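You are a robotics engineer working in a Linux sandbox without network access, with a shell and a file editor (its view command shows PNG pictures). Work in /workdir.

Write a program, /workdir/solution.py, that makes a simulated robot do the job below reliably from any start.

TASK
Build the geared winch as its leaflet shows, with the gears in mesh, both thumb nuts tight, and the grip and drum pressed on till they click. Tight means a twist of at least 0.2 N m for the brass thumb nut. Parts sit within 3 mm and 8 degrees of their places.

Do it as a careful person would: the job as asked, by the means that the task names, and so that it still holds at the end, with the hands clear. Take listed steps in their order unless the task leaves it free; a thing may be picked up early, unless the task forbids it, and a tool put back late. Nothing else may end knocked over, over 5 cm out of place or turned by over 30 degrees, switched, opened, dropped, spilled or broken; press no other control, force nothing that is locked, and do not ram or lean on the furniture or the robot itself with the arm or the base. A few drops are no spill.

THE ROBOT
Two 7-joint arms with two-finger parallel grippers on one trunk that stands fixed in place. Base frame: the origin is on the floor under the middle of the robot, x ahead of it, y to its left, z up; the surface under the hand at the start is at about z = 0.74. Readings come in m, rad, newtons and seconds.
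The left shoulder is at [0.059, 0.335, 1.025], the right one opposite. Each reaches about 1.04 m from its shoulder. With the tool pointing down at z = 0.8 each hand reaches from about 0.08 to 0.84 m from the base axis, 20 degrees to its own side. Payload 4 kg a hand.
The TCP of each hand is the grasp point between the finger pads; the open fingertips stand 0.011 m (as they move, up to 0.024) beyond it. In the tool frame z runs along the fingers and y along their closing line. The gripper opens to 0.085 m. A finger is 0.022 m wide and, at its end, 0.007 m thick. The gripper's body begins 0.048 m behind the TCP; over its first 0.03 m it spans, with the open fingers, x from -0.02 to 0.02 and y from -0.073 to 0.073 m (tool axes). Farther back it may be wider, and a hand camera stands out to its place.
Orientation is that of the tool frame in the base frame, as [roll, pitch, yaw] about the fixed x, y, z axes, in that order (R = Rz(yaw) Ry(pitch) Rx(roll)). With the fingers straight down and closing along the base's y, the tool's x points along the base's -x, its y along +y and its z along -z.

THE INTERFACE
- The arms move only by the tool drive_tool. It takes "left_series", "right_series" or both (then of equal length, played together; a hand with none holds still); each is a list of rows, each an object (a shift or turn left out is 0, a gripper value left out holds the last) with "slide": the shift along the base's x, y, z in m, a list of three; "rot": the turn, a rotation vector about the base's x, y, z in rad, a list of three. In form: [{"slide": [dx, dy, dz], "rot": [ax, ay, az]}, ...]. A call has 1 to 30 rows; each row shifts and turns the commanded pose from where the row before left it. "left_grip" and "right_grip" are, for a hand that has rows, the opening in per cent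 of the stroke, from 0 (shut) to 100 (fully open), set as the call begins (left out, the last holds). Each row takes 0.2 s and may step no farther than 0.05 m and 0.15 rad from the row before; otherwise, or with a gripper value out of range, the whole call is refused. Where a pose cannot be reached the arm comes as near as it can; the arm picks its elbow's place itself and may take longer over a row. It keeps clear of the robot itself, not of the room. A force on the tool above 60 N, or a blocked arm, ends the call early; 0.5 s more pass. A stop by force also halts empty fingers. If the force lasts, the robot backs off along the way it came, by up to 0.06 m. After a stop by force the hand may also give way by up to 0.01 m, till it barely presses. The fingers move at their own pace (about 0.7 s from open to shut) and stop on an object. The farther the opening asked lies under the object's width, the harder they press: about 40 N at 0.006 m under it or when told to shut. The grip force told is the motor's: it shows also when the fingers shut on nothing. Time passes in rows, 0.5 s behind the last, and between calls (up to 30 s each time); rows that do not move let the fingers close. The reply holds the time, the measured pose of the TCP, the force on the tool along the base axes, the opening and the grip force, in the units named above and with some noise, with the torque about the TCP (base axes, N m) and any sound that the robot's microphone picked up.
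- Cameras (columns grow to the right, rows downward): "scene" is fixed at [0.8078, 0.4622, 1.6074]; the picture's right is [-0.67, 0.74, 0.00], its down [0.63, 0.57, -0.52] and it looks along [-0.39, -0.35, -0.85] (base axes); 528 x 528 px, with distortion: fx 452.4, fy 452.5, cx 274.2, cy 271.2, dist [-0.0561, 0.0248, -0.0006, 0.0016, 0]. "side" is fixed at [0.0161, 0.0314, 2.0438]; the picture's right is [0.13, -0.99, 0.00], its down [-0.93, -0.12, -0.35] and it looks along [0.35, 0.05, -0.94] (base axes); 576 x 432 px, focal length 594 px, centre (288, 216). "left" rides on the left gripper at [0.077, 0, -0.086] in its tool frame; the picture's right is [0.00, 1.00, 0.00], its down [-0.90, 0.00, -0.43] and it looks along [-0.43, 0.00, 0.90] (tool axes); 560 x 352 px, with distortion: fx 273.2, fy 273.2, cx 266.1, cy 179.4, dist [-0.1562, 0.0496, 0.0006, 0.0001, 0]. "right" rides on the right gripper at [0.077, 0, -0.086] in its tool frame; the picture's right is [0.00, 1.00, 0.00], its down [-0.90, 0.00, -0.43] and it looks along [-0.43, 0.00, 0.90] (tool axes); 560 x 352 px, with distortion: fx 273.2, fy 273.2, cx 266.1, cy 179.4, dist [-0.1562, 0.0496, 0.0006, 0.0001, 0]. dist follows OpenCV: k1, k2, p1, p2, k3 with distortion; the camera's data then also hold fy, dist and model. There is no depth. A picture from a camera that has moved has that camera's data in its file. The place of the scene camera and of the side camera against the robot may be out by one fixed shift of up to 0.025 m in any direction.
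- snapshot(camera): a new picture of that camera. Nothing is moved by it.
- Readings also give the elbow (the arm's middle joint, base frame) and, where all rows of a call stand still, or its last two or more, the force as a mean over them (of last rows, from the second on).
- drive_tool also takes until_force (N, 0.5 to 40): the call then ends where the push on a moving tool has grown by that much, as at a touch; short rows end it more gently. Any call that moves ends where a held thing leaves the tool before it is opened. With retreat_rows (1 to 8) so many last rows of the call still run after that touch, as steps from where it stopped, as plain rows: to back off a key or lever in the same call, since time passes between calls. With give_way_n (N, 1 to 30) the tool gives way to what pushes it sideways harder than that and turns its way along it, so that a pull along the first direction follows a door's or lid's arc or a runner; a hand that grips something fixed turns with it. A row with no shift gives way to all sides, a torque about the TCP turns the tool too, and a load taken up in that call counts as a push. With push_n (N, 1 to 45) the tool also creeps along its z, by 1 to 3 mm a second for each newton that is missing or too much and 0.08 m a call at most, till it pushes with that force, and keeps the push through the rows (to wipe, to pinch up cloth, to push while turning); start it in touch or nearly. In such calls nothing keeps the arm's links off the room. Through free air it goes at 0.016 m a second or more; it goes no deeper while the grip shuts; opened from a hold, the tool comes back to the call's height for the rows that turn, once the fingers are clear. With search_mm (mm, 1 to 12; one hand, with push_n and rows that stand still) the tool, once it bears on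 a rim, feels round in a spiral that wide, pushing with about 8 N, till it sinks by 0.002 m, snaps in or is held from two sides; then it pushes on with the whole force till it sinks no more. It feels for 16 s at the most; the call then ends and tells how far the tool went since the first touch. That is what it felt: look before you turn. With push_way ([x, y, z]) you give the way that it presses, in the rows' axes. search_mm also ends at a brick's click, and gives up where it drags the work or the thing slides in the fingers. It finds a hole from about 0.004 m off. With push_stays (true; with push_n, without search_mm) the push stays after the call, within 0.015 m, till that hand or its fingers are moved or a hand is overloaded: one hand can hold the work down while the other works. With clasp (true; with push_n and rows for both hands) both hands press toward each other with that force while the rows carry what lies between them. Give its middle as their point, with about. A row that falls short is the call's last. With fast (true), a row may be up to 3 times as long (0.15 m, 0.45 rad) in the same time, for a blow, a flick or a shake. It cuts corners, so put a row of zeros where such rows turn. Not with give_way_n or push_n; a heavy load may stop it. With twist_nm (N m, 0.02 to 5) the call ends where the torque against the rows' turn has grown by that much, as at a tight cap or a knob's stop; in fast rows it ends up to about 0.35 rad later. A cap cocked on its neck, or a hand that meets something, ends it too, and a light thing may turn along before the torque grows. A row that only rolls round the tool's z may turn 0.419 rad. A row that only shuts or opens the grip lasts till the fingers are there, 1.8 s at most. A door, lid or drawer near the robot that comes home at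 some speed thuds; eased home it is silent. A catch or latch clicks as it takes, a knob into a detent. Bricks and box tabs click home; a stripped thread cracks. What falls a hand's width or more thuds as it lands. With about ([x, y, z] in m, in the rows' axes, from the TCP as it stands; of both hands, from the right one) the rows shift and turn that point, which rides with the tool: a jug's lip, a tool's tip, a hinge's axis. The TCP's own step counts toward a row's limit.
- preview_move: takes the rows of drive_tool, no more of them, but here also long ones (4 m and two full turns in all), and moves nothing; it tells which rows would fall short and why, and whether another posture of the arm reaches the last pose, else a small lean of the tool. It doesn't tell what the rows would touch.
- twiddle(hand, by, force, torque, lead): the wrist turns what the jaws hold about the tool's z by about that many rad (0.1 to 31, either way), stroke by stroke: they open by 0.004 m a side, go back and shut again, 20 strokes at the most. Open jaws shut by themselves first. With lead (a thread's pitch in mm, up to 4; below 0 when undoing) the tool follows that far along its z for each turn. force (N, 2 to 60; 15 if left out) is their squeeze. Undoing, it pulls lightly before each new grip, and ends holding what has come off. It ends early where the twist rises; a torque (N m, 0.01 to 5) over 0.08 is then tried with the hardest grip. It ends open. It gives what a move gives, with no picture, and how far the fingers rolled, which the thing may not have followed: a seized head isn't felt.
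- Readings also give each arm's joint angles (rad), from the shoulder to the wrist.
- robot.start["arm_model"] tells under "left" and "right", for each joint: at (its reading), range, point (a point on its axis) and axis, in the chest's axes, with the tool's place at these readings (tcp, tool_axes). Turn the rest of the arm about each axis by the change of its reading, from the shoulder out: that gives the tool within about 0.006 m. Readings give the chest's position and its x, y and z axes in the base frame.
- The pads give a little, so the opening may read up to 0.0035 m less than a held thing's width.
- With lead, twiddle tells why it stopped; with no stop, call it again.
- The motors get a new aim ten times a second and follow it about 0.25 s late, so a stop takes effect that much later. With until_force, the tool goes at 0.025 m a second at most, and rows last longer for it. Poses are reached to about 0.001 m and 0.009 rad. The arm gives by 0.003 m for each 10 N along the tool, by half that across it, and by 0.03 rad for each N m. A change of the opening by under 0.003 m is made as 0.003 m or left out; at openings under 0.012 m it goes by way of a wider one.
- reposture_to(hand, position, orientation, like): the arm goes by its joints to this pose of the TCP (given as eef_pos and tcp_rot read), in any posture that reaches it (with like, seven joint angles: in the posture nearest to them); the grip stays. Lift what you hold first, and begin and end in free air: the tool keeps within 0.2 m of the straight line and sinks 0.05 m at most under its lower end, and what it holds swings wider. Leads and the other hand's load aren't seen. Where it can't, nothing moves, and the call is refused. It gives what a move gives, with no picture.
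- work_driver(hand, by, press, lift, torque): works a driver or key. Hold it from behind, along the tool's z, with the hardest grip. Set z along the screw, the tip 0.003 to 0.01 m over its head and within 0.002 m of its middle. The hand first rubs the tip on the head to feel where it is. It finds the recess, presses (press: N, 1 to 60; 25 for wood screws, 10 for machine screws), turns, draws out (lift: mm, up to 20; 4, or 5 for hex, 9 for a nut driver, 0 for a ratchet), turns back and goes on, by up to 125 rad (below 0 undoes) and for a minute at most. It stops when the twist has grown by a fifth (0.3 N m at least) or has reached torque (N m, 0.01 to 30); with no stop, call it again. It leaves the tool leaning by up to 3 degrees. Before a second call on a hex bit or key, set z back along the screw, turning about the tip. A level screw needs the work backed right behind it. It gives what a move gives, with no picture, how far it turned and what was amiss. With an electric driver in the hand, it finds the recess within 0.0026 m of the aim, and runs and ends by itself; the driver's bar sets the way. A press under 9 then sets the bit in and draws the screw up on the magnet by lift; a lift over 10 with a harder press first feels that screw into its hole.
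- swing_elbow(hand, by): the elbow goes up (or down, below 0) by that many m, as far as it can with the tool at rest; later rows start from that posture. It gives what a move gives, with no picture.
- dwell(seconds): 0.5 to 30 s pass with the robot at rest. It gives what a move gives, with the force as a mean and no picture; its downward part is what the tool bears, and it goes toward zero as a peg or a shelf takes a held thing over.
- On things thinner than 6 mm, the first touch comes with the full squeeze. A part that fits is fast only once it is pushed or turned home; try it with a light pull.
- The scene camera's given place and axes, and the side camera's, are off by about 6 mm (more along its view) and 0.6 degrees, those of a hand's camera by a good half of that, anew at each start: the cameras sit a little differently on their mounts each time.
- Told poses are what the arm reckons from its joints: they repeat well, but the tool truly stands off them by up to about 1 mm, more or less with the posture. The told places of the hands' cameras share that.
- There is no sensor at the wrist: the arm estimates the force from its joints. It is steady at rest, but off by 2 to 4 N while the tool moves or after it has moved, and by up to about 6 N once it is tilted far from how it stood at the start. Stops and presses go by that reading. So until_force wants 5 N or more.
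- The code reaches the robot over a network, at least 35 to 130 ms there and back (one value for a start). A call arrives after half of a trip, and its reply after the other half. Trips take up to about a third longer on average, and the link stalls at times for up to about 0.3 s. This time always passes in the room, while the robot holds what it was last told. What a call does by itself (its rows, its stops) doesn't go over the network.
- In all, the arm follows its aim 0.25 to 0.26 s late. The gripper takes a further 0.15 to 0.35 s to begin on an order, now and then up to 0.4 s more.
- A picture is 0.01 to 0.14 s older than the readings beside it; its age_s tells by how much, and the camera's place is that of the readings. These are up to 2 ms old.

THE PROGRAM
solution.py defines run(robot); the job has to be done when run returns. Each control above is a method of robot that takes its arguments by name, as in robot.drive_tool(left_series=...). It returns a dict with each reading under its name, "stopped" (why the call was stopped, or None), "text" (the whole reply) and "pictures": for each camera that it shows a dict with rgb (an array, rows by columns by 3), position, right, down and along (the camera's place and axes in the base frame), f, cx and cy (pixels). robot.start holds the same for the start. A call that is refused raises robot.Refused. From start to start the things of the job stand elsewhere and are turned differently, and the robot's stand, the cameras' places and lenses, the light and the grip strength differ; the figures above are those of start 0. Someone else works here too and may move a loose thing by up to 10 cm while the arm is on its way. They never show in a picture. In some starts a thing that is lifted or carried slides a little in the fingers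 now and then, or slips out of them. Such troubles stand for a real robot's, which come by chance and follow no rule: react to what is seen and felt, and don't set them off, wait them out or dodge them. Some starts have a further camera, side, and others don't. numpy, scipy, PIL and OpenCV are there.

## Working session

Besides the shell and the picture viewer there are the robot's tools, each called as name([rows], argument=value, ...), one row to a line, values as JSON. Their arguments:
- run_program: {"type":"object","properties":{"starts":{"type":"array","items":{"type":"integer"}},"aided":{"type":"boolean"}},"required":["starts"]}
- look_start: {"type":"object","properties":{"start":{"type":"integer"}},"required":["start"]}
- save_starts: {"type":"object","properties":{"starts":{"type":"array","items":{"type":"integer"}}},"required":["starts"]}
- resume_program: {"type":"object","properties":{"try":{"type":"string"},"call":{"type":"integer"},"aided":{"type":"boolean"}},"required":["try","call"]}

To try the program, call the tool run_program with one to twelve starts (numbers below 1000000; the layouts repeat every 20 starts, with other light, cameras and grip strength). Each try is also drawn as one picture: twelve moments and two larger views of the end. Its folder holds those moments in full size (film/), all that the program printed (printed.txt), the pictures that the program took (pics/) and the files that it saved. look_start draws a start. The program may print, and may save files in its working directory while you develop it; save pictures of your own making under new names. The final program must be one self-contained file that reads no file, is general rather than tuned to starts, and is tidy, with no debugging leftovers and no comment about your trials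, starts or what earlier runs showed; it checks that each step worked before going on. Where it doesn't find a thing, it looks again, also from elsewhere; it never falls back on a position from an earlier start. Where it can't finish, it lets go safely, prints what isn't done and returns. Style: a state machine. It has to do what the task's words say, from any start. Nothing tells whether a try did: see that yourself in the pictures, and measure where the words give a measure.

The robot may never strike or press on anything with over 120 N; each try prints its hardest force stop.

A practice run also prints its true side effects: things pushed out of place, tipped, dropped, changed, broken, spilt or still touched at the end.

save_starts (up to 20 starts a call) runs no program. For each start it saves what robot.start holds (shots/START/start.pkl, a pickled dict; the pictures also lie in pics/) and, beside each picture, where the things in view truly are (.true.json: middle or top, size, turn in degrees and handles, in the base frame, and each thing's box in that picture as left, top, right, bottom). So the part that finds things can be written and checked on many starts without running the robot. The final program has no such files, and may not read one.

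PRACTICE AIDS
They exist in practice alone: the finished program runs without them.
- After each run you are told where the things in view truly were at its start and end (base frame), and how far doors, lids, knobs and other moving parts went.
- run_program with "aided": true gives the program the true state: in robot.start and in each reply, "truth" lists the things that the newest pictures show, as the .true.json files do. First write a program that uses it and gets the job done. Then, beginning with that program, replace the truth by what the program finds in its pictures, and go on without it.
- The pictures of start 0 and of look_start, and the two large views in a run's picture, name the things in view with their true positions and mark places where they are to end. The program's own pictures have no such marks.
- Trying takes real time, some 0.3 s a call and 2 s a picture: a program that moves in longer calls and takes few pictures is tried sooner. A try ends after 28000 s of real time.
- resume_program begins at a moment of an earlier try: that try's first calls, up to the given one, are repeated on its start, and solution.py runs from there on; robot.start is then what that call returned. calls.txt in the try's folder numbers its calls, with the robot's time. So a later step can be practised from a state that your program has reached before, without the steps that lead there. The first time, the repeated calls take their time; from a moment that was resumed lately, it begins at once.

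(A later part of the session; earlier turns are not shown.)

```bash
cd /workdir && cat src/00_head.py src/60_arm.py
```

```text
"""Builds the geared winch of the leaflet with two arms and their hand cameras.

Lengths are in metres and poses in the base frame; the drawings of the kit and of the hand are in millimetres.
"""
import re
from collections import Counter
from contextlib import suppress
from dataclasses import dataclass
from enum import Enum, auto
from functools import cached_property, lru_cache
from itertools import combinations, pairwise, product, takewhile

import cv2
import numpy as np
from scipy import ndimage
from scipy.optimize import least_squares, linear_sum_assignment
from scipy.spatial.transform import Rotation

MM = 1e-3
DEG = np.pi / 180
UP = np.array([0.0, 0.0, 1.0])
HANDS = ("left", "right")


# ---------------------------------------------------------------- geometry

def unit(vector):
    return np.asarray(vector, float) / np.linalg.norm(vector)


def turn(vector):
    return cv2.Rodrigues(np.asarray(vector, float))[0]


def turn_vector(matrix):
    return Rotation.from_matrix(matrix).as_rotvec()


def wrap(angle, period=2 * np.pi):
    return (angle + period / 2) % period - period / 2


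def ramp(value, start, end):
    return np.clip((value - start) / (end - start), 0, 1)


def pointing_down(yaw):
    """Tool axes with the fingers down; at yaw 0 the camera is on the robot's side."""
    return turn(UP * yaw) @ np.diag([-1.0, 1.0, -1.0])


class Pose:
    def __init__(self, pos=(0, 0, 0), rot=np.eye(3)):
        self.pos, self.rot = np.array(pos, float), rot

    def __matmul__(self, other):
        return Pose(self.apply(other.pos), self.rot @ other.rot)

    def apply(self, points):
        return np.asarray(points) @ self.rot.T + self.pos

    def inverse(self):
        return Pose(-self.pos @ self.rot, self.rot.T)

    def shifted(self, shift):
        return Pose(self.pos + shift, self.rot)

    def spun(self, angle):
        """Turned about its own z axis."""
        return Pose(self.pos, self.rot @ turn(UP * angle))

    @property
    def axis(self):
        return self.rot[:, 2]

    @property
    def tilt(self):
        return np.arccos(np.clip(self.axis[2], -1, 1))

    @property
    def heading(self):
        return np.arctan2(self.rot[1, 0] - self.rot[0, 1], self.rot[0, 0] + self.rot[1, 1])


def at_mm(x, y, z):
    return Pose(np.array([x, y, z]) * MM)


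def level_grid(pose, half_x, half_y, step):
    """A grid of points on the pose's xy plane."""
    xs, ys = np.arange(-half_x, half_x + step / 2, step), np.arange(-half_y, half_y + step / 2, step)
    return pose.apply(np.stack([*np.meshgrid(xs, ys, indexing="ij"), np.zeros((len(xs), len(ys)))], -1))


class Block:
    """An obstacle: a box about its pose's origin, grown sideways by a radius (so also a cylinder)."""

    def __init__(self, pose, half, radius=0.0):
        self.pose, self.half, self.radius = pose, np.array(half, float), radius
        reach = abs(pose.rot) @ (self.half + [radius, radius, 0])
        self.low, self.high = pose.pos - reach, pose.pos + reach

    def placed(self, pose):
        return Block(pose @ self.pose, self.half, self.radius)

    def gaps(self, points):
        """How far the points lie outside the block: sideways, and along its z."""
        x, y, z = np.moveaxis(abs((points - self.pose.pos) @ self.pose.rot) - self.half, -1, 0)
        return np.hypot(np.maximum(x, 0), np.maximum(y, 0)) + np.minimum(np.maximum(x, y), 0) - self.radius, z

    def distance(self, points):
        side, z = self.gaps(points)
        return np.hypot(np.maximum(side, 0), np.maximum(z, 0)) + np.minimum(np.maximum(side, z), 0)


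def box_mm(x, y, z, radius=0.0):
    """A block from its (low, high) along each axis."""
    spans = np.array([x, y, z]) * MM
    return Block(Pose(spans.mean(1)), np.diff(spans).ravel() / 2, radius * MM)


def relief(blocks, points, margin):
    """The height of the highest upright block under each point, with the blocks grown sideways by a margin."""
    return np.max([block.high[2] * (block.gaps(points)[0] < margin) for block in blocks], axis=0)


def clearance(blocks, points, enough):
    """The least distance between points and blocks, up to `enough`."""
    least, points = enough, points[np.argsort(points[:, 2])]
    for block in blocks:
        below = points[:np.searchsorted(points[:, 2], block.high[2] + least)]
        if len(below) and (below.min(0) < block.high + least).all() and (below.max(0) > block.low - least).all():
            least = min(least, block.distance(below).min())
            if least < 0:
                break
    return least


# ---------------------------------------------------------------- an arm

class Setback(Exception):
    """Something did not go as planned; the state machine decides how to go on."""


class Loss(Setback):
    """The hand no longer has its part; `part` is where it last held it."""

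    def __init__(self, why, part):
        super().__init__(why)
        self.part = part


class Arm:
    def __init__(self, robot, hand):
        self.robot, self.hand, self.reply = robot, hand, robot.start
        self.side = 1 if hand == "left" else -1
        self.kinematics = Kinematics(robot.start["arm_model"][hand], np.array(robot.start["chest position"]))
        self.home = Pose([0.3, 0.38 * self.side, 1.0], pointing_down(np.pi))
        self.aim = self.pose  # the commanded pose, from which rows count
        self.mount = np.zeros(6)
        self.plate = None  # where the plate is by this arm's readings
        self.load = None
        self.clicks = 0
        self.missed_postures = []

    def reading(self, name):
        return np.array(self.reply[f"{self.hand}_{name}"])

    @property
    def pose(self):
        return Pose(self.reading("eef_pos"), Rotation.from_euler("xyz", self.reading("tcp_rot")).as_matrix())

    @property
    def points(self):
        """The hand and its load, in the tool's axes."""
        opening = round(float(self.reading("opening")), 3)
        return np.concatenate([finger_points(opening, opening), HOUSING, *([self.load.hull] if self.load else [])])

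    def grips(self, waist):
        return -3.8 * MM < self.reading("opening") - waist.width * MM < 2 * MM

    def joints_for(self, pose):
        """Joint angles for a pose that is not too far over on the other arm's side, or None."""
        joints = self.kinematics.solve(pose) if pose.pos[1] * self.side > -0.25 else None
        return joints if joints is not None and joints[0] * self.side > -1.25 else None

    def reluctance(self, pose):
        """The drawback of a pose within reach: a long roll, a wrist turned over, a posture that it failed to get to."""
        joints = self.joints_for(pose)
        failures = sum(abs(joints - other)[:6].max() < 0.4 for other in self.missed_postures)
        return 0.03 * abs(self.roll_to(pose)) + 2 * (joints[5] < 0) + 8 * failures

    def can_glide(self, poses):
        """Whether the arm reaches all these poses without turning its wrist over."""
        joints = list(takewhile(lambda found: found is not None, map(self.joints_for, poses)))
        return len(joints) == len(poses) and np.ptp(joints, axis=0).max() < 1.5

    def note(self, reply, aim=None):
        """Take in a reply; returns whether the call ran to its end."""
        self.reply = reply
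        reached = aim is not None and not reply["stopped"] and np.linalg.norm(aim.pos - self.pose.pos) < 3.5 * MM
        self.aim = aim if reached else self.pose
        self.clicks += bool(re.search(r"heard:.*(snap|click)", reply["text"]))
        if self.load and not self.grips(self.load.grasp.waist):
            self.lose("has left the fingers")
        return not reply["stopped"]

    def lose(self, how):
        part, self.load = Part(self.load.kind, self.pose @ self.load.pose), None
        raise Loss(f"the {part.kind.name} {how}", part)

    def drive(self, rows, aim=None, **options):
        return self.note(self.robot.drive_tool(**{f"{self.hand}_series": rows}, **options), aim)

    def glide(self, goal, step=15 * MM, **options):
        """Go straight to a pose."""
        shift, spin = goal.pos - self.aim.pos, turn_vector(goal.rot @ self.aim.rot.T)
        count = int(np.clip(np.ceil(max(np.linalg.norm(shift) / step, np.linalg.norm(spin) / 0.1)), 1, 29))
        rows = [{"slide": (shift / count).tolist(), "rot": (spin / count).tolist()}] * count
        return self.drive(rows + [{}], goal, **options)

    def roll_to(self, goal):
        """The turn about the tool's z that brings the last joint to its angle at a pose."""
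        return (self.joints_for(goal)[6] - self.reading("joint angles")[6]) * self.kinematics.signs[6]

    def swing(self, goal):
        """Go by the joints to a pose, with the elbow up; a mere roll is quicker in rows."""
        joints, roll = self.joints_for(goal), self.roll_to(goal)
        if abs(roll) > 0.3 and np.allclose(self.aim.spun(roll).apply(HOUSING), goal.apply(HOUSING), 0, 8 * MM):
            roll += wrap((self.aim.inverse() @ goal).heading - roll)
            count = int(abs(roll) / 0.3) + 1
            arrived = self.drive([{"rot": (self.aim.axis * roll / count).tolist()}] * count + [{}], self.aim.spun(roll))
        else:
            orientation = Rotation.from_matrix(goal.rot).as_euler("xyz").tolist()
            arrived = self.note(self.robot.reposture_to(hand=self.hand, position=goal.pos.tolist(),
                                                        orientation=orientation, like=joints.tolist()), goal)
        if not arrived:
            raise Setback(self.reply["stopped"])

    def push_down(self, force, **options):
        self.drive([{}] * 5, push_n=force, push_way=[0, 0, -1], **options)

    def open(self, opening):
        self.load = None
        self.drive([{}], self.aim, **{f"{self.hand}_grip": float(np.clip(100 * opening / STROKE, 0, 100))})

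    def shut(self):
        self.open(0.0)

    def look(self):
        self.drive([{}], self.aim)
        picture = self.robot.snapshot(camera=self.hand)["pictures"][self.hand]
        return View(picture, self.mount, self.pose.apply(CAMERA_ON_TOOL))
```

```bash
cd /workdir && cat src/80_machine.py
```

```text
# ---------------------------------------------------------------- the state machine

SETBACKS_PER_STEP = 16
PUT_DOWNS_PER_STEP = 8
FEEL = 8  # N: the push that ends a guarded move
TUG = 18  # N: the pull that ends a lift
NUT_TORQUE = 0.35
NUT_LEAD = 1.25


class State(Enum):
    ORIENT = auto()
    CALIBRATE = auto()
    SURVEY = auto()
    LOCATE = auto()
    PICK = auto()
    CARRY = auto()
    LOWER = auto()
    PUT_BY = auto()
    INSPECT = auto()
    SCREW = auto()
    PRESS = auto()
    NEXT = auto()
    RETRIEVE = auto()
    RECOVER = auto()
    FINISH = auto()
    END = auto()


class Builder:
    """Each state is the method of its name, and returns the next state."""

    def __init__(self, robot):
        self.robot = robot
        self.arms = [Arm(robot, hand) for hand in HANDS]
        self.room = Room(self.arms)
        self.todo = list(STEPS)
        self.surveys = 0  # how many were made since a part was last picked
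        self.first_sight = {}  # for each arm, the poses and views of the first survey
        self.part = None  # the loose part to be picked
        self.trouble = None
        self.opening = STROKE  # the opening with which the fingers come and go
        self.place = None  # how the hand is to stand when it lets go over the seat
        self.let_go = 0.0  # how far above its rest the part was let go
        self.begin_step()

    def begin_step(self):
        self.setbacks = self.put_downs = 0
        self.decoys = []  # places where the step's part was looked for in vain
        self.perched = False  # whether the part hangs on its peg above its seat
        self.fastened = False
        for arm in self.arms:
            arm.clicks, arm.missed_postures = 0, []

    def run(self):
        state = State.ORIENT
        while state is not State.END:
            try:
                state = getattr(self, state.name.lower())()
            except (Setback, self.robot.Refused) as trouble:
                print(f"{state.name}: {trouble}")
                self.trouble = trouble
                self.setbacks += 1
                if self.setbacks > SETBACKS_PER_STEP:
                    state = State.FINISH
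                else:
                    state = State.RETRIEVE if isinstance(trouble, Loss) else State.RECOVER

    # -------------------------------------------------------------- moves that several states make

    @property
    def step(self):
        return self.todo[0]

    @property
    def clicked(self):
        return any(arm.clicks for arm in self.arms)

    def travel(self, goal):
        """Swing to a pose; where there is no way, or the arm refuses it, rise and try a higher one."""
        arm = self.arm
        for lowest in (0, 4, 5):
            with suppress(self.robot.Refused):
                if stops := self.room.route(arm, goal, lowest):
                    for stop in stops:
                        arm.swing(stop)
                    return
            arm.glide(arm.aim.shifted(UP * np.clip(arm.home.pos[2] - arm.aim.pos[2], 0, 0.08)))
        if arm.joints_for(goal) is not None:
            arm.missed_postures.append(arm.joints_for(goal))
        raise Setback(f"the {arm.hand} arm has no free way")

    def park(self):
        if np.linalg.norm(self.arm.pose.pos - self.arm.home.pos) > 5 * MM:
            self.travel(self.arm.home)

    def use(self, arm):
        """Work with this arm, the other one parked."""
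        self.arm = next(other for other in self.arms if other is not arm)
        self.park()
        self.arm = arm

    def withdraw(self, way=UP):
        """Go straight into free air, far enough for the fingers to open; a part that is stuck is given up."""
        arm = self.arm
        goal = self.room.clear_of_all(arm, arm.aim, way, np.concatenate([arm.points, finger_points(0.0, STROKE)]))
        if not arm.load:
            arm.glide(goal)
        elif not arm.glide(goal, 5 * MM, until_force=TUG):
            arm.lose("is stuck")
        if np.linalg.norm(arm.pose.pos - goal.pos) > 3.5 * MM:
            arm.glide(goal)

    def look_from(self, poses):
        if self.arm.reading("opening") < STROKE - 3 * MM:
            self.arm.open(STROKE)
        views = []
        for pose in filter(None, poses):
            self.travel(pose)
            views.append(self.arm.look())
            allow_for_board(views[-1], self.room.plate)
        return views

    def seat(self):
        """The step's goal; a wheel is turned so that its gaps meet the teeth of the gear before it."""
        step, plate, heading = self.step, self.arm.plate, 0.0
        if step.meshes:
            heading = -(self.room.built[STEPS[STEPS.index(step) - 1]].pose.heading - plate.heading) / 2
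        return Seat((plate @ at_mm(0, step.y, step.rest)).spun(heading), range(0, 360, 180 if step.kind is BRIDGE else 15),
                    (step.entry - step.rest) * MM)

    def stand_over(self, height, opening):
        """Bring a hand, pointing down, over the step's peg; returns the pose with the fingertips at a height (mm)."""
        planner, found = Planner(self.room, self.room.built[self.step]), {}
        for arm in self.arms:
            point = arm.plate.apply(np.array([0, self.step.y, height]) * MM)
            tools = [Pose(point + UP * fingertip(opening), pointing_down(yaw * DEG)) for yaw in range(0, 360, 30)]
            cost = np.linalg.norm(arm.kinematics.shoulder - point) - 0.1 * (arm is self.arm)
            found[arm] = planner.best(arm, [Choice(tool, cost + 0.2 * (1 - tool.rot[0, 0])) for tool in tools],
                                      finger_points(opening, opening))
        arm = min(found, key=lambda arm: found[arm].cost)
        if found[arm].tool is None:
            raise Setback(f"no hand can stand over the {self.step.kind.name}")
        self.use(arm)
        arm.open(opening)
        self.travel(self.room.clear_of_all(arm, found[arm].tool, UP, arm.points))
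        return found[arm].tool

    # -------------------------------------------------------------- getting to know the bench

    def orient(self):
        """Find the base plate: in the first pictures, or else from above the bench."""
        def views():
            yield from (View(self.robot.start["pictures"][hand]) for hand in HANDS if not self.setbacks)
            for arm, y in product(self.arms, (0.1, -0.1)):
                self.use(arm)
                yield from self.look_from([Pose([0.46, y * arm.side, 0.98], pointing_down(arm.side * 90 * DEG))])

        plate = next(filter(None, map(find_plate, views())), None)
        if plate is None:
            raise Setback("the base plate is not to be seen")
        self.room.plate = Pose([*plate.pos[:2], PLATE_Z], turn(UP * plate.heading))
        return State.CALIBRATE

    def calibrate(self):
        """Measure how each camera sits on its hand, and where the plate is, from the plate's holes."""
        shots = [(30, 0.16, 180, 0), (30, 0.09, 180, 0), (80, 0.09, 180, 0), (-30, 0.09, 180, 20),
                 (30, 0.09, 90, 0), (0, 0.09, 270, 0), (0, 0.09, 270, -25)]
        for arm in self.arms:
            self.use(arm)
            views = self.look_from([self.room.viewpoint(arm, self.room.plate.apply([-20 * MM, y * MM * arm.side, 0]),
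                                                        back, yaw * arm.side, pitch) for y, back, yaw, pitch in shots])
            mount, plate, miss = calibrate(views, self.room.plate)
            if miss > 0.6:
                raise Setback(f"the {arm.hand} camera's pictures of the plate don't agree")
            arm.mount, arm.plate = mount, plate
        self.room.plate = Pose([*np.mean([arm.plate.pos[:2] for arm in self.arms], 0), PLATE_Z], plate.rot)
        self.room.loose = [Part(AXLE, self.room.plate @ slot) for slot in RACK_SLOTS]
        self.room.loose.append(Part(BRIDGE, self.room.plate @ BRIDGE_REST))
        return State.SURVEY

    def survey(self):
        """Find the leaflet and the loose parts: from where the bench was first seen, and by turns from elsewhere."""
        room, views = self.room, []
        x, skew = ((-30, 0), (-80, 20), (-30, 0), (10, -20))[self.surveys % 4]
        self.surveys += 1
        for arm in sorted(self.arms, key=lambda arm: arm is not self.arm):
            self.use(arm)
            poses = [room.viewpoint(arm, room.plate.apply([x * MM, y * MM * arm.side, 0]), 0.2, (yaw + skew) * arm.side)
                     for y, yaw in ((110, 270), (330, 270), (330, 90), (110, 90))]
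            poses, before = (poses, []) if skew else self.first_sight.get(arm, (poses, []))
            now = self.look_from(poses)
            self.first_sight.setdefault(arm, (poses, now))
            for view, earlier in zip(now, before):
                view.compare(earlier, board_grid(room.plate))
            views += now
        room.leaflet = find_leaflet(views, room.plate) or room.leaflet
        room.loose = [part for part in room.loose if part.kind is BRIDGE or room.is_racked(part)]
        wanted = Counter(step.kind for step in self.todo) - Counter(part.kind for part in room.loose)
        seen = [(self.weighed(score, part), part) for kind in wanted for score, part in sightings(kind, views, room)]
        room.loose += likeliest(list(wanted.elements()), seen)
        return State.LOCATE

    def weighed(self, score, part):
        """The longer the step's part is missed, the fainter the sightings that count, but not where it was sought in vain."""
        if part.kind is not self.step.kind:
            return score
        failures = sum(part.distance(decoy) < 15 * MM for decoy in self.decoys)
        return FAINT + (score + 0.03 * min(self.surveys, 5) - FAINT) / 4**failures

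    def doubt_place(self, part):
        """Have a loose part sought afresh."""
        self.decoys.append(part.middle)
        if part in self.room.loose and not self.room.is_racked(part):
            self.room.forget(part)

    # -------------------------------------------------------------- one part

    def drawback(self, arm, part):
        """How ill an arm suits the taking of a part to its seat."""
        grasp = Planner(self.room, part).plan(arm, part, self.seat())
        return (grasp.cost if grasp else 20) + 3 * part.distance(arm.kinematics.shoulder) - 0.4 * (arm is self.arm)

    def locate(self):
        """Look closely at the step's part."""
        room, kind = self.room, self.step.kind
        rough = min((part for part in room.loose if part.kind is kind), default=None,
                    key=lambda part: part.distance(self.seat().pose.pos))
        if rough is None:
            raise Setback(f"no {kind.name} is to be seen")
        self.use(min(self.arms, key=lambda arm: self.drawback(arm, rough)))
        poses = room.viewpoints(self.arm, rough.middle, 0.09)
        if len(poses) < 2:
            self.doubt_place(rough)
            raise Setback(f"the {kind.name} is out of reach")
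        views = self.look_from(poses[:2])
        score, pose = identify(rough, views, room, {step.kind for step in self.todo})
        if score > FAINT and (score < CLEAR or pose.tilt > 2 * DEG):
            views += self.look_from(poses[2:])
            score, pose = identify(Part(kind, pose), views, room, {step.kind for step in self.todo})
        if score < FAIR:
            room.forget(rough)
            self.decoys.append(rough.middle)
            raise Setback(f"the {kind.name} is not where it was")
        rough.pose, self.part = pose, rough
        return State.PICK

    def choose_grasp(self):
        """A grasp that serves the seat, or else one with which the part can be put by."""
        planner = Planner(self.room, self.part)
        for goal in [self.seat(), *self.room.resting_places(self.part.kind, self.part.middle)]:
            for arm in sorted(self.arms, key=lambda arm: arm is not self.arm):
                if grasp := planner.plan(arm, self.part, goal):
                    return arm, grasp
        self.doubt_place(self.part)
        raise Setback(f"there is no way to take the {self.part.kind.name}")

    def pick(self):
        part, self.perched = self.part, False
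        arm, grasp = self.choose_grasp()
        self.use(arm)
        tool, self.opening = grasp.tool, grasp.opening
        arm.open(self.opening)
        self.travel(self.room.clear_of_all(arm, tool, -tool.axis, arm.points))
        arm.glide(tool, 5 * MM, until_force=FEEL)
        arrived = np.linalg.norm(arm.pose.pos - tool.pos) < 2.5 * MM
        if arrived:
            arm.shut()
        if not (arrived and arm.grips(grasp.waist)):
            arm.open(self.opening)
            self.withdraw(-tool.axis)
            self.doubt_place(part)
            raise Setback(f"the fingers did not get the {part.kind.name}")
        held = Pose(arm.pose.pos, tool.rot).inverse() @ part.pose
        if part.kind.reversible and held.axis[2] > 0:
            held = held @ Pose(UP * part.kind.shape.height, turn([np.pi, 0, 0]))
        self.room.forget(part)
        arm.load = Load(part.kind, held.shifted(Part(part.kind, held).middle * [0, -1, 0]), grasp)
        self.surveys = 0
        self.withdraw()
        return State.CARRY

    def carry(self):
        """Bring the part over its seat, if the grasp allows that."""
        arm, seat = self.arm, self.seat()
        self.place = Planner(self.room).place(arm, arm.load, seat)
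        if self.place.tool is None:
            return State.PUT_BY
        self.travel(self.room.clear_of_all(arm, self.place.tool.shifted(UP * (seat.depth - self.place.drop)), UP, arm.points))
        return State.LOWER

    def lower(self):
        """Let the part down onto its peg or into its hole, feeling for the way where it sticks, and let go."""
        arm, load, seat = self.arm, self.arm.load, self.seat()
        target, depth = self.place.tool @ load.pose, seat.depth - self.place.drop
        twists = [0.012, -0.012] if load.kind is BRIDGE else [4 * DEG, -4 * DEG, 7.5 * DEG] * self.step.meshes
        twist, searched = 0.0, False

        def tool(height):
            return target.spun(twist).shifted(UP * height) @ load.pose.inverse()

        def short():
            return (arm.pose @ load.pose).pos[2] - target.pos[2]

        if arm.glide(tool(depth + 3 * MM), 5 * MM, until_force=FEEL):
            arm.glide(tool(-MM), 2.5 * MM, until_force=FEEL)
        while 1.5 * MM < short() < depth + 12 * MM:
            if short() > depth - 3 * MM and not searched:
                arm.push_down(10, search_mm=4)
                target, searched = Pose([*(arm.pose @ load.pose).pos[:2], target.pos[2]], target.rot), True
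            elif twists:
                twist = twists.pop(0)
                arm.glide(tool(short() + 2 * MM))
            else:
                break
            if short() > 1.5 * MM:
                arm.glide(tool(-MM), 2.5 * MM, until_force=FEEL)
        if short() > max(depth - 3 * MM, 1.5 * MM) and not self.clicked:
            raise Setback(f"the {load.kind.name} does not go down")
        self.let_go = short() + self.place.drop
        self.room.built[self.step] = Part(load.kind, Pose(seat.pose.pos, turn(UP * (arm.pose @ load.pose).heading)))
        arm.open(self.opening)
        self.withdraw()
        return State.INSPECT

    def put_by(self):
        """Set the part down in a free place, to take it up afresh."""
        arm, load, planner = self.arm, self.arm.load, Planner(self.room)
        choices = [planner.place(arm, load, goal) for goal in self.room.resting_places(load.kind, arm.pose.pos)]
        tool = min(choices, key=lambda choice: choice.cost).tool
        if tool is None:
            raise Setback(f"there is no way to put the {load.kind.name} down")
        self.travel(self.room.clear_of_all(arm, tool, UP, arm.points))
        if arm.glide(tool.shifted(UP * 10 * MM), 5 * MM, until_force=FEEL):
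            arm.glide(tool.shifted(-UP * 2 * MM), 1.5 * MM, until_force=6)
        self.room.loose.append(Part(load.kind, tool @ load.pose))
        arm.open(self.opening)
        self.withdraw()
        self.put_downs += 1
        return State.LOCATE if self.put_downs <= PUT_DOWNS_PER_STEP else State.FINISH

    def inspect(self):
        """See from both sides of the plate that the part sits where it belongs."""
        step, room = self.step, self.room
        part = room.built[step]
        seat = Pose(self.seat().pose.pos, part.pose.rot)
        views = self.look_from([
            next(filter(None, (room.viewpoint(self.arm, part.middle, 0.08, yaw * self.arm.side, pitch)
                               for pitch, yaw in product((-15, 0), yaws))), None)
            for yaws in ((180, 150, 210, 120, 240), (30, 330, 60, 300, 90, 270))])
        score, pose = find_on_peg(step, views, seat, self.let_go + 2 * MM)
        part.pose = Pose([*seat.pos[:2], pose.pos[2]], turn(UP * pose.heading))
        if score < FAIR:
            room.forget(part)
            raise Setback(f"the {step.kind.name} is not on its seat")
        if step.fastening and not self.fastened:
            return State[step.fastening.upper()]
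        if pose.pos[2] - self.arm.plate.pos[2] > (step.home + 4) * MM:
            self.part, self.fastened, self.perched = part, False, not step.fastening
            raise Setback(f"the {step.kind.name} sits too high")
        return State.NEXT

    def screw(self):
        """Run the nut down until a further turn at full torque no longer moves it."""
        tool = self.stand_over(self.step.home + 5, 38 * MM)
        arm = self.arm
        for _ in range(7):
            arm.glide(Pose(tool.pos, arm.aim.rot), 5 * MM, until_force=FEEL)
            reply = self.robot.twiddle(hand=arm.hand, by=31, force=20, torque=NUT_TORQUE, lead=NUT_LEAD)
            arm.note(reply)
            rolled = re.search(r"fingers rolled: (-?[\d.]+)", reply["text"])
            if "torque" in (reply["stopped"] or "") and rolled and float(rolled[1]) < 0.3:
                self.fastened = True
                self.withdraw()
                return State.INSPECT
        raise Setback("the thumb nut does not come tight")

    def press(self):
        """Press on the part with shut fingers, harder and harder, until it clicks."""
        kind = self.step.kind
        tool = self.stand_over(self.step.rest + kind.shape.height / MM, 0.0)
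        arm = self.arm
        arm.glide(tool.shifted(-UP * 3 * MM), 2.5 * MM, until_force=6)
        for force in (18, 27, 36, 45):
            arm.push_down(force)
            if self.clicked:
                self.fastened = True
                self.withdraw()
                return State.INSPECT
        raise Setback(f"the {kind.name} does not click")

    def next(self):
        self.todo.pop(0)
        self.begin_step()
        return State.LOCATE if self.todo else State.FINISH

    # -------------------------------------------------------------- setbacks and the end

    def retrieve(self):
        """A part that was lost over its seat, or over the place it was taken from, is first looked for there."""
        lost, seat = self.trouble.part, self.seat()
        if lost.distance(seat.pose.pos) < 15 * MM:
            self.part, self.let_go = Part(lost.kind, seat.pose), seat.depth
            if lost.kind is AXLE:  # only a grip tells whether it stands in its hole or lies across it
                self.room.loose.append(self.part)
                self.perched = True
            else:
                self.room.built[self.step] = self.part
        elif lost.distance(self.part.middle) < 15 * MM:
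            self.room.loose.append(self.part)
        return State.RECOVER

    def recover(self):
        """Get the hand clear and take up the work at the right place."""
        arm = self.arm
        if self.arms[-1].plate is None:
            return State.ORIENT
        if not arm.load and arm.reading("opening") < self.opening - 3 * MM:
            arm.open(self.opening)
        self.withdraw()
        if arm.load:
            return State.PUT_BY
        if self.perched:
            return State.PICK
        if self.step in self.room.built:
            return State.INSPECT
        return State.SURVEY if len(self.room.loose) < len(self.todo) else State.LOCATE

    def finish(self):
        """Put down whatever is held, take the hands away and tell what is left."""
        try:
            if self.arm.load:
                self.arm.glide(Pose([*self.arm.aim.pos[:2], TABLE_Z], self.arm.aim.rot), 5 * MM, until_force=FEEL)
                self.arm.open(self.opening)
            self.withdraw()
            self.park()
        except (Setback, self.robot.Refused) as trouble:
            print(f"FINISH: {trouble}")
        print("Not done: " + ", ".join(step.kind.name for step in self.todo) if self.todo else "The winch is built.")
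        return State.END


def run(robot):
    Builder(robot).run()
```

```bash
cd /workdir && cat src/20_view.py src/30_solid.py src/40_kit.py
```

```text
# ---------------------------------------------------------------- pictures

def chroma(rgb):
    """Logarithms of red over green, of blue over green and of the brightness."""
    logs = np.log(rgb + 3)
    return np.stack([logs[..., 0] - logs[..., 1], logs[..., 2] - logs[..., 1], logs.mean(-1)], -1)


def clearness(step, brightness):
    """How surely (0 to 1) a step of colour over one pixel is an edge."""
    return step**2 / (step**2 + (0.09 * (brightness + 40)) ** 2)


class View:
    """A hand camera's picture; `mount` corrects the told camera pose (shift and turn in camera axes)."""

    def __init__(self, picture, mount=np.zeros(6), position=None):
        self.rgb = np.asarray(picture["rgb"], np.float32)
        self.size = np.array(self.rgb.shape[1::-1])
        self.focal = np.array([picture["f"], picture.get("fy", picture["f"])])
        self.centre = np.array([picture["cx"], picture["cy"]])
        self.dist = np.array(picture.get("dist", np.zeros(5)), float)
        axes = Rotation.from_matrix(np.array([picture[k] for k in ("right", "down", "along")]).T).as_matrix()
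        self.told = Pose(picture["position"] if position is None else position, axes)
        self.smooth = cv2.GaussianBlur(self.rgb, (0, 0), 0.6)
        self.chart = np.array([0.15, -0.28, 5.05])
        self.trust = np.ones(self.rgb.shape[:2], np.float32)
        self.correct(mount)

    def correct(self, mount):
        self.pos, self.axes = self.told.apply(mount[:3]), self.told.rot @ turn(mount[3:])

    def project(self, points):
        local = (points - self.pos) @ self.axes
        depth = np.maximum(local[..., 2], 1e-4)
        x, y = np.clip(local[..., 0] / depth, -3, 3), np.clip(local[..., 1] / depth, -3, 3)
        k1, k2, p1, p2, k3 = self.dist
        r2 = x * x + y * y
        gain = 1 + r2 * (k1 + r2 * (k2 + r2 * k3))
        bent = [x * gain + 2 * p1 * x * y + p2 * (r2 + 2 * x * x), y * gain + p1 * (r2 + 2 * y * y) + 2 * p2 * x * y]
        return np.stack(bent, -1) * self.focal + self.centre

    def inside(self, pixels, border=2):
        return ((pixels > border) & (pixels < self.size - 1 - border)).all(-1)

    def shows(self, pixels, border=2):
        """Which pixels lie in the picture and clear of the open fingers."""
        between = abs(pixels[..., 0] - self.centre[0]) < 85 - border
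        return self.inside(pixels, border) & (between | (pixels[..., 1] - self.centre[1] < 37 - border))

    def sample(self, image, pixels):
        grid = pixels.reshape(-1, pixels.shape[-2], 2).astype(np.float32)
        values = cv2.remap(image, grid, None, cv2.INTER_LINEAR, borderMode=cv2.BORDER_REPLICATE)
        return values.reshape(pixels.shape[:-1] + image.shape[2:])

    def balance(self, board_points):
        """Take the wooden board as the colour chart, where enough of it shows."""
        pixels = self.project(board_points)
        pixels = pixels[self.shows(pixels)]
        if len(pixels) >= 100:
            seen = chroma(self.sample(self.smooth, pixels))
            self.chart = np.array([*np.median(seen[:, :2], 0), np.percentile(seen[:, 2], 70)])

    def discount(self, points):
        """Keep the edges that pass through these points from being taken for a part's."""
        pixels = self.project(points)
        for column, row in np.round(pixels[self.inside(pixels)]).astype(int):
            self.trust[row - 1:row + 2, column - 1:column + 2] = 0.2

    @cached_property
    def colours(self):
        """How much redder, bluer and lighter than the board each pixel is."""
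        return np.moveaxis((chroma(cv2.GaussianBlur(self.rgb, (0, 0), 0.9)) - self.chart).astype(np.float32), -1, 0)

    @cached_property
    def glints(self):
        """Where narrow, pale things outshine the lit ground round them (0 to 1)."""
        shine = np.log(self.smooth[..., 2] + 10)
        lit = cv2.morphologyEx(shine, cv2.MORPH_CLOSE, np.ones((21, 21)))
        ground = cv2.morphologyEx(lit, cv2.MORPH_OPEN, np.ones((17, 17)))
        shown = self.shows(np.indices(self.size).T)
        return ramp(shine - ground, 0.04, 0.22) * ramp(self.colours[1], 0.03, 0.11) * shown

    @cached_property
    def tints(self):
        """For each colour of the kit, how like it each pixel is."""
        red, blue, light = self.colours
        not_green, warm = ramp(red + blue, -0.02, 0.07), ramp(red, -0.3, -0.15)
        grey = ramp(blue, 0.07, 0.17) * ramp(blue, 0.45, 0.35) * ramp(red, 0.05, -0.03) * not_green
        dark = ramp(light, -0.85, -1.1) * ramp(blue, -0.08, 0.02) * ramp(red, 0.12, 0.04) * not_green
        brown = ramp(blue, 0.0, -0.2) * ramp(light, -0.3, -0.6)
        return {
            "red": ramp(red, 0.1, 0.25) * ramp(blue, -0.08, 0.02),
            "green": ramp(red + blue, -0.2, -0.4) * ramp(red, -0.25, -0.38),
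            "blue": ramp(blue, 0.37, 0.48),
            "yellow": ramp(blue, -0.17, -0.33) * warm,
            "brass": np.maximum(np.maximum(ramp(blue, -0.08, -0.25), brown) * warm, ramp(light, 0.15, 0.28)),
            "white": grey * ramp(light, -0.6, -0.25),
            "black": np.maximum(grey * ramp(light, -0.35, -0.6), dark),
            "steel": 2 * self.glints,
        }

    def compare(self, before, ground_points):
        """Steel mirrors what lies round it, so take for steel what an earlier picture from this place lacks."""
        pixels = [view.project(ground_points) for view in (before, self)]
        shown = self.inside(pixels[1])
        warp = cv2.findHomography(pixels[0][shown], pixels[1][shown])[0]
        then = cv2.warpPerspective(before.smooth, warp, self.size.tolist(), borderMode=cv2.BORDER_REPLICATE)
        low, high = (spread(then, np.ones((3, 3))) for spread in (cv2.erode, cv2.dilate))
        change = abs(self.smooth - np.clip(self.smooth, low, high)) / (then + 40)
        changed = ramp(change.max(-1), 0.05, 0.15)
        self.glints *= changed
        self.tints["steel"] = changed + self.glints

    def dull(self, points):
        """Keep a known thing, given by points on it, from being taken for loose steel."""
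        outline = cv2.convexHull(np.round(self.project(points)).astype(np.int32))
        for image in (self.glints, self.tints["steel"]):
            cv2.polylines(cv2.fillConvexPoly(image, outline, 0), [outline], True, 0, 3)

    @cached_property
    def edges(self):
        """Each pixel's edge as cosine and sine of twice its direction, weighted by how clear it is."""
        dx, dy = (cv2.Sobel(self.smooth, -1, *way, scale=1 / 8) for way in ((1, 0), (0, 1)))
        doubled = np.stack([(dx * dx - dy * dy).sum(-1), (2 * dx * dy).sum(-1)], -1)
        size = np.linalg.norm(doubled, axis=-1) + 1e-6
        weight = clearness(np.sqrt(size), self.smooth.mean(-1)) * self.trust / size
        return cv2.GaussianBlur(doubled * weight[..., None], (0, 0), 0.7)


# ---------------------------------------------------------------- shapes, and fitting them to pictures

def circle(radius, z, count, centre=(0.0, 0.0)):
    """Points and tangents of a level circle."""
    angle = (np.arange(count) + 0.5) * 2 * np.pi / count
    cos, sin, one = np.cos(angle), np.sin(angle), np.ones(count)
    return np.c_[centre[0] + radius * cos, centre[1] + radius * sin, z * one], np.c_[-sin, cos, 0 * one]


def line(start, end, count):
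    start, end = np.array(start, float), np.array(end, float)
    return start + np.outer((np.arange(count) + 0.5) / count, end - start), np.tile(unit(end - start), (count, 1))


def joined(pieces):
    return tuple(np.concatenate(column) for column in zip(*pieces))


def tooth_outline(radius, z, teeth):
    """Points and tangents on the flanks and tips of a gear; a pinion has a tooth on its x axis, a wheel a gap."""
    tooth = np.array([[-3.0, -1.62, 1, 0.05], [-1.1, -1.1, 1, 0.45], [0, 0, 0, 1], [-1.1, 1.1, -1, 0.45],
                      [-3.0, 1.62, -1, 0.05]])
    points = np.c_[radius + tooth[:, 0] * MM, tooth[:, 1] * MM, np.full(5, z)]
    tangents = np.array([unit([a, b, 0]) for a, b in tooth[:, 2:]])
    spins = [turn(UP * 2 * np.pi * (k + 0.5 * (teeth > 12)) / teeth) for k in range(teeth)]
    return joined((points @ spin.T, tangents @ spin.T) for spin in spins)


class Solid:
    """A round part: discs (bottom, top, radius, teeth) in mm, stacked on the z axis from its foot."""

    def __init__(self, discs, bore=0.0, blind=False):
        self.discs = [(low * MM, high * MM, radius * MM, teeth) for low, high, radius, teeth in discs]
        self.height = self.discs[-1][1]
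        self.radius = max(disc[2] for disc in self.discs)
        self.teeth = min((disc[3] for disc in self.discs if disc[3]), default=0)
        rims = [circle(radius, z, int(14 + 2 * radius / MM))
                for low, high, radius, teeth in self.discs if not teeth for z in (low, high)]
        rims += [circle(bore * MM, z, 24) for z in ([0.0] if blind else [0.0, self.height]) if bore]
        self.rims = [joined(rims + [tooth_outline(disc[2], disc[face], disc[3]) for disc in self.discs if disc[3]])
                     for face in (0, 1)]
        self.lumps = [np.concatenate([circle(radius - MM * bool(teeth), z, 24)[0] for z in (low, high)])
                      for low, high, radius, teeth in self.discs]
        self.hull = np.concatenate(self.lumps)
        self.blocks = [box_mm((0, 0), (0, 0), (low, high), radius) for low, high, radius, _ in discs]

    def attitudes(self, step):
        """Ways to stand, lean and lie, about `step` apart."""
        for tilt in np.arange(0, np.pi + 1e-6, step):
            count = max(1, round(2 * np.pi * np.sin(tilt) / step))
            for bearing in np.arange(count) * 2 * np.pi / count:
                yield turn(tilt * np.array([np.cos(bearing), np.sin(bearing), 0]))

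    def hides(self, points, eye):
        """Which of the points the part itself covers, seen from the eye."""
        way = eye - points
        way[:, 2] += 1e-9
        hidden = np.zeros(len(points), bool)
        nearest = -(points[:, :2] * way[:, :2]).sum(1) / ((way[:, :2] ** 2).sum(1) + 1e-12)
        for low, high, radius, teeth in self.discs:
            ends = np.sort([(z - points[:, 2]) / way[:, 2] for z in (low + 0.05 * MM, high - 0.05 * MM)], axis=0)
            at = np.clip(nearest, np.maximum(ends[0], 0), ends[1])
            gap = np.linalg.norm(points[:, :2] + at[:, None] * way[:, :2], axis=1)
            hidden |= (ends[1] > 0) & (gap < radius - (0.5 if teeth else 0.02) * MM)
        return hidden

    def contour(self, eye):
        """Points and tangents of the edges that an eye in the part's axes sees."""
        pieces = [self.rims[int(eye[2] > 0)]]
        bearing, distance = np.arctan2(eye[1], eye[0]), np.hypot(eye[0], eye[1])
        for low, high, radius, teeth in self.discs:
            if not teeth and distance > 1.5 * radius:
                count = int((high - low) * distance / np.linalg.norm(eye) / (1.3 * MM))
                for angle in bearing + np.array([-1, 1]) * np.arccos(radius / distance) if count else ():
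                    side = radius * np.array([np.cos(angle), np.sin(angle), 0])
                    pieces.append(line(side + UP * low, side + UP * high, count))
        points, tangents = joined(pieces)
        seen = ~self.hides(points, eye)
        return points[seen], tangents[seen]


class Slab:
    """A flat bar with round holes (y, radius) along its middle, in mm; its top lies at z = `top`."""

    teeth = 1

    def __init__(self, width, length, thickness, top, holes=()):
        self.half, self.height, self.radius = np.array([width, length]) * MM / 2, top * MM, width * MM / 2
        self.holes = np.array([[0, y, top] for y, _ in holes]) * MM
        corners = np.array([[1, 1, 2], [-1, 1, 2], [-1, -1, 2], [1, -1, 2]]) * [width, length, top] * MM / 2
        sides = [line(a, b, int(np.linalg.norm(a - b) / (5 * MM))) for a, b in zip(corners, np.roll(corners, 1, 0))]
        self.edges = joined([circle(radius * MM, top * MM, 32, (0, y * MM)) for y, radius in holes] + sides)
        self.hull = np.concatenate([self.edges[0], self.edges[0] - UP * thickness * MM])
        self.lumps = [np.concatenate([corners, corners - UP * thickness * MM])]
        self.blocks = [box_mm((-width / 2, width / 2), (-length / 2, length / 2), (top - thickness, top))]

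    def contour(self, eye):
        return self.edges


class Hole:
    teeth = 1

    def __init__(self, radius):
        self.edges = circle(radius * MM, 0.0, 32)

    def contour(self, eye):
        return self.edges


def edges_in(view, shape, pose):
    """The shape's visible edge points in the room, their pixels and their normals in the picture."""
    points, tangents = shape.contour(pose.inverse().apply(view.pos))
    points = pose.apply(points)
    pixels = view.project(points)
    along = view.project(points + tangents @ pose.rot.T * 0.2 * MM) - pixels
    normals = along[:, ::-1] * [1, -1] / (np.linalg.norm(along, axis=1, keepdims=True) + 1e-9)
    seen = view.inside(pixels)
    return points[seen], pixels[seen], normals[seen]


def pixel_slopes(view, points):
    """How each point's pixel moves per metre along the base axes."""
    steps = np.eye(3) * 0.1 * MM
    return np.stack([view.project(points + s) - view.project(points - s) for s in steps], -1) / (0.2 * MM)


def nearest_edges(view, pixels, normals, reach):
    """Offset along each normal to the likeliest edge within reach (pixels), and how clear it is (0 to 1)."""
    offsets = np.arange(-reach - 1, reach + 1.01, 0.5)
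    across = pixels[:, None] + normals[:, None] * offsets[:, None]
    colours = view.sample(view.smooth, across)
    slope = np.linalg.norm(colours[:, 2:] - colours[:, :-2], axis=-1)
    before, here, after = slope[:, :-2], slope[:, 1:-1], slope[:, 2:]
    brightness = colours[:, 2:-2].mean(-1)
    clear = clearness(here, brightness) * view.sample(view.trust, across[:, 2:-2]) * ((here >= before) & (here >= after))
    best = (np.sqrt(here / (brightness + 40)) * clear * np.exp(-0.5 * (offsets[2:-2] / (0.6 * reach)) ** 2)).argmax(1)
    pick = (np.arange(len(best)), best)
    bend = np.minimum(before[pick] - 2 * here[pick] + after[pick], -1e-6)
    return offsets[2:-2][best] + np.clip(0.25 * (before[pick] - after[pick]) / bend, -0.3, 0.3), clear[pick]


def fit(shape, views, pose, slack, reaches=(3, 2, 2, 1.5, 1.5, 1.5)):
    """Move a pose until the shape's edges lie on the pictures' edges; returns it with the share that do.

    slack: how far it may stray, as shifts along and turns about the base axes.
    """
    moved, match = np.zeros(6), 0.0
    for reach in reaches:
        rows, offsets, clear = [], [], []
        for view in views:
            points, pixels, normals = edges_in(view, shape, pose)
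            if len(points):
                pull = np.einsum("ni,nij->nj", normals, pixel_slopes(view, points))
                rows.append(np.c_[pull, np.cross(points - pose.pos, pull)])
                for column, values in zip((offsets, clear), nearest_edges(view, pixels, normals, reach)):
                    column.append(values)
        if not rows:
            return pose, 0.0
        rows, offsets, clear = map(np.concatenate, (rows, offsets, clear))
        stiffness = np.diag(1 / np.asarray(slack, float) ** 2)
        if not shape.teeth:
            stiffness[3:, 3:] += 1e4 * np.outer(pose.axis, pose.axis)
        step = np.zeros(6)
        for _ in range(4):
            miss = offsets - rows @ step
            weight = clear / (1 + (miss / (0.3 * reach)) ** 2) ** 2
            step = np.linalg.solve(rows.T @ (rows * weight[:, None]) + stiffness,
                                   rows.T @ (weight * offsets) - stiffness @ moved)
        moved += step
        pose = Pose(pose.pos + step[:3], turn(step[3:]) @ pose.rot)
        match = np.mean(clear * np.exp(-0.5 * ((offsets - rows @ step) / 0.6) ** 2))
    return pose, match


# ---------------------------------------------------------------- the kit
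# Its axes: the origin is the middle of the plate's top, and y runs to the DRIVE end.

TABLE_Z = 0.74
BOARD_Z = TABLE_Z + 9 * MM
PLATE_Z = BOARD_Z + 14 * MM
AXLE_Y = (54.9, 18.3, -18.3, -54.9)
STUD_Y = (100.0, -100.0)
PLATE = Slab(80, 232, 14, 0, [(y, 4.1) for y in AXLE_Y])
PLATE_HOLE = Hole(4.1)
DRIVE_LABEL = np.array([-33.5, 55.0, 0]) * MM
BOARD = Slab(310, 760, 9, 0)
BOARD_ON_PLATE = at_mm(-45, 0, -14)
RACK_SLOTS = [at_mm(-135, y, -14) for y in (164, 198, 232, 266)]
RACK_DEPTH = 13 * MM
RACKED_AXLE = Solid([(13, 37.2, 4, 0), (37.2, 38, 3.3, 0)])  # what shows of it
BRIDGE_REST = at_mm(-130, 0, -5)
SURFACES = [
    box_mm((-235, 700), (-900, 900), (-120, -23)),  # table
    box_mm((-200, 110), (-380, 380), (-60, -14)),  # board
    box_mm((-41, 41), (-117, 117), (-60, 0)),  # plate
]
FIXTURES = [
    box_mm((-149, -121), (149, 281), (-60, -1)),  # the axles' rack
    *(box_mm((-154, -106), (y - 6, y + 6), (-60, -5)) for y in (-75, 75)),  # the bridge's rests
    *(box_mm((-48, 48), (y - 11, y + 11), (-60, -4)) for y in (-100, 100)),  # the plate's cleats
    box_mm((-36, 36), (-124, 124), (-60, -4)),
    *(box_mm((0, 0), (y, y), (0, 48), 4) for y in STUD_Y),
]
WALL = box_mm((-900, 900), (-900, -620), (-60, 900))
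LITTER = box_mm((-235, 700), (-900, 900), (-120, 37))  # as high as a loose part can stand
LEAFLET = Block(Pose(rot=turn([0, 30 * DEG, 0])) @ at_mm(85, 0, 150), np.array([85, 212, 165]) * MM)
LEAFLET_UNKNOWN = box_mm((125, 400), (-600, 600), (-60, 250))


@dataclass(frozen=True)
class Waist:
    """Where a part may be held: its width and heights in mm, and the ways round it (degrees) that jaws may close.

    aside: how far from the part's axis (mm) the hand stands, along the jaws' faces.
    """
    width: float
    low: float
    high: float
    ways: range = range(0, 360, 15)
    aside: float = 0.0


@dataclass(frozen=True, eq=False)
class Kind:
    name: str
    colour: str
    shape: object
    waists: list
    reversible: bool = False


WHEEL_RIM = Waist(51.1, 0, 8)


def plain_ring(name, colour, height, radius, bore):
    return Kind(name, colour, Solid([(0, height, radius, 0)], bore), [Waist(2 * radius, 0, height)], True)


def double_gear(colour):
    return Kind(colour + " double gear", colour, Solid([(0, 8, 25.7, 24), (8, 17, 13.9, 12)], 4.3),
                [Waist(26.9, 8, 17, range(15, 360, 30)), WHEEL_RIM])


AXLE = plain_ring("axle", "steel", 38, 4, 0)
SHORT_SPACER = plain_ring("short spacer", "white", 9, 7.75, 4.3)
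TALL_SPACER = plain_ring("tall spacer", "white", 18, 7.75, 4.3)
PILLAR = plain_ring("pillar", "black", 29, 8.75, 4.3)
GREEN_GEAR, BLUE_GEAR = double_gear("green"), double_gear("blue")
PINION = Kind("red pinion", "red", Solid([(0, 8, 13.9, 12), (8, 40, 7, 0), (40, 50, 5, 0)], 4.3, True),
              [Waist(14, 8, 39)])
OUTPUT_GEAR = Kind("yellow output gear", "yellow", Solid([(0, 8, 25.7, 24), (8, 22, 7, 0), (22, 32, 5, 0)], 4.3, True),
                   [Waist(14, 8, 21), WHEEL_RIM])
BRIDGE = Kind("bridge", "white", Slab(28, 226, 7, 7, [(100, 4.55), (54.9, 7.6), (-54.9, 7.6), (-100, 4.55)]),
              [Waist(28, 0, 7, range(90, 360, 180), aside) for aside in (0, 30, 55, 95)])
NUT = Kind("thumb nut", "brass", Solid([(0, 4, 8, 0), (4, 13, 12.75, 0)], 4.0), [Waist(25.5, 4, 13)])
GRIP = Kind("red grip", "red", Solid([(0, 14.8, 14.8, 0), (14.8, 16, 13.6, 0)], 5.2, True), [Waist(29.6, 1, 15)])
DRUM = Kind("drum", "yellow", Solid([(0, 3, 16.8, 0), (3, 19, 11.5, 0), (19, 22, 16.8, 0)], 5.2, True),
            [Waist(33.6, 0, 22)])
LOOK_ALIKES = [(SHORT_SPACER, TALL_SPACER), (PINION, GRIP), (OUTPUT_GEAR, DRUM, NUT)]


@dataclass(frozen=True, eq=False)
class Step:
    """A part's place on the plate (mm): the heights of its foot where it meets its peg, rests and is home."""
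    kind: Kind
    y: float
    entry: float
    rest: float
    home: float
    meshes: bool = False
    fastening: str = ""


STEPS = [
    *(Step(AXLE, y, 0, -11, -11) for y in AXLE_Y),
    Step(SHORT_SPACER, AXLE_Y[2], 27, 0, 0),
    Step(TALL_SPACER, AXLE_Y[3], 27, 0, 0),
    Step(PINION, AXLE_Y[0], 27, 0, 0),
    Step(GREEN_GEAR, AXLE_Y[1], 27, 0, 0, meshes=True),
    Step(BLUE_GEAR, AXLE_Y[2], 27, 9, 9, meshes=True),
    Step(OUTPUT_GEAR, AXLE_Y[3], 27, 18, 18, meshes=True),
    *(Step(PILLAR, y, 48, 0, 0) for y in STUD_Y),
    Step(BRIDGE, 0, 50, 29, 29),
    *(Step(NUT, y, 48, 43, 36, fastening="screw") for y in STUD_Y),
    Step(GRIP, AXLE_Y[0], 50, 43, 42, fastening="press"),
    Step(DRUM, AXLE_Y[3], 50, 43, 42, fastening="press"),
]


@dataclass(eq=False)
class Part:
    kind: Kind
    pose: Pose

    @property
    def middle(self):
        return self.pose.apply(UP * self.kind.shape.height / 2)

    def distance(self, point):
        return np.linalg.norm((self.middle - point)[:2])

    @property
    def hull(self):
        return self.pose.apply(self.kind.shape.hull)

    @property
    def blocks(self):
        return [block.placed(self.pose) for block in self.kind.shape.blocks]
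```

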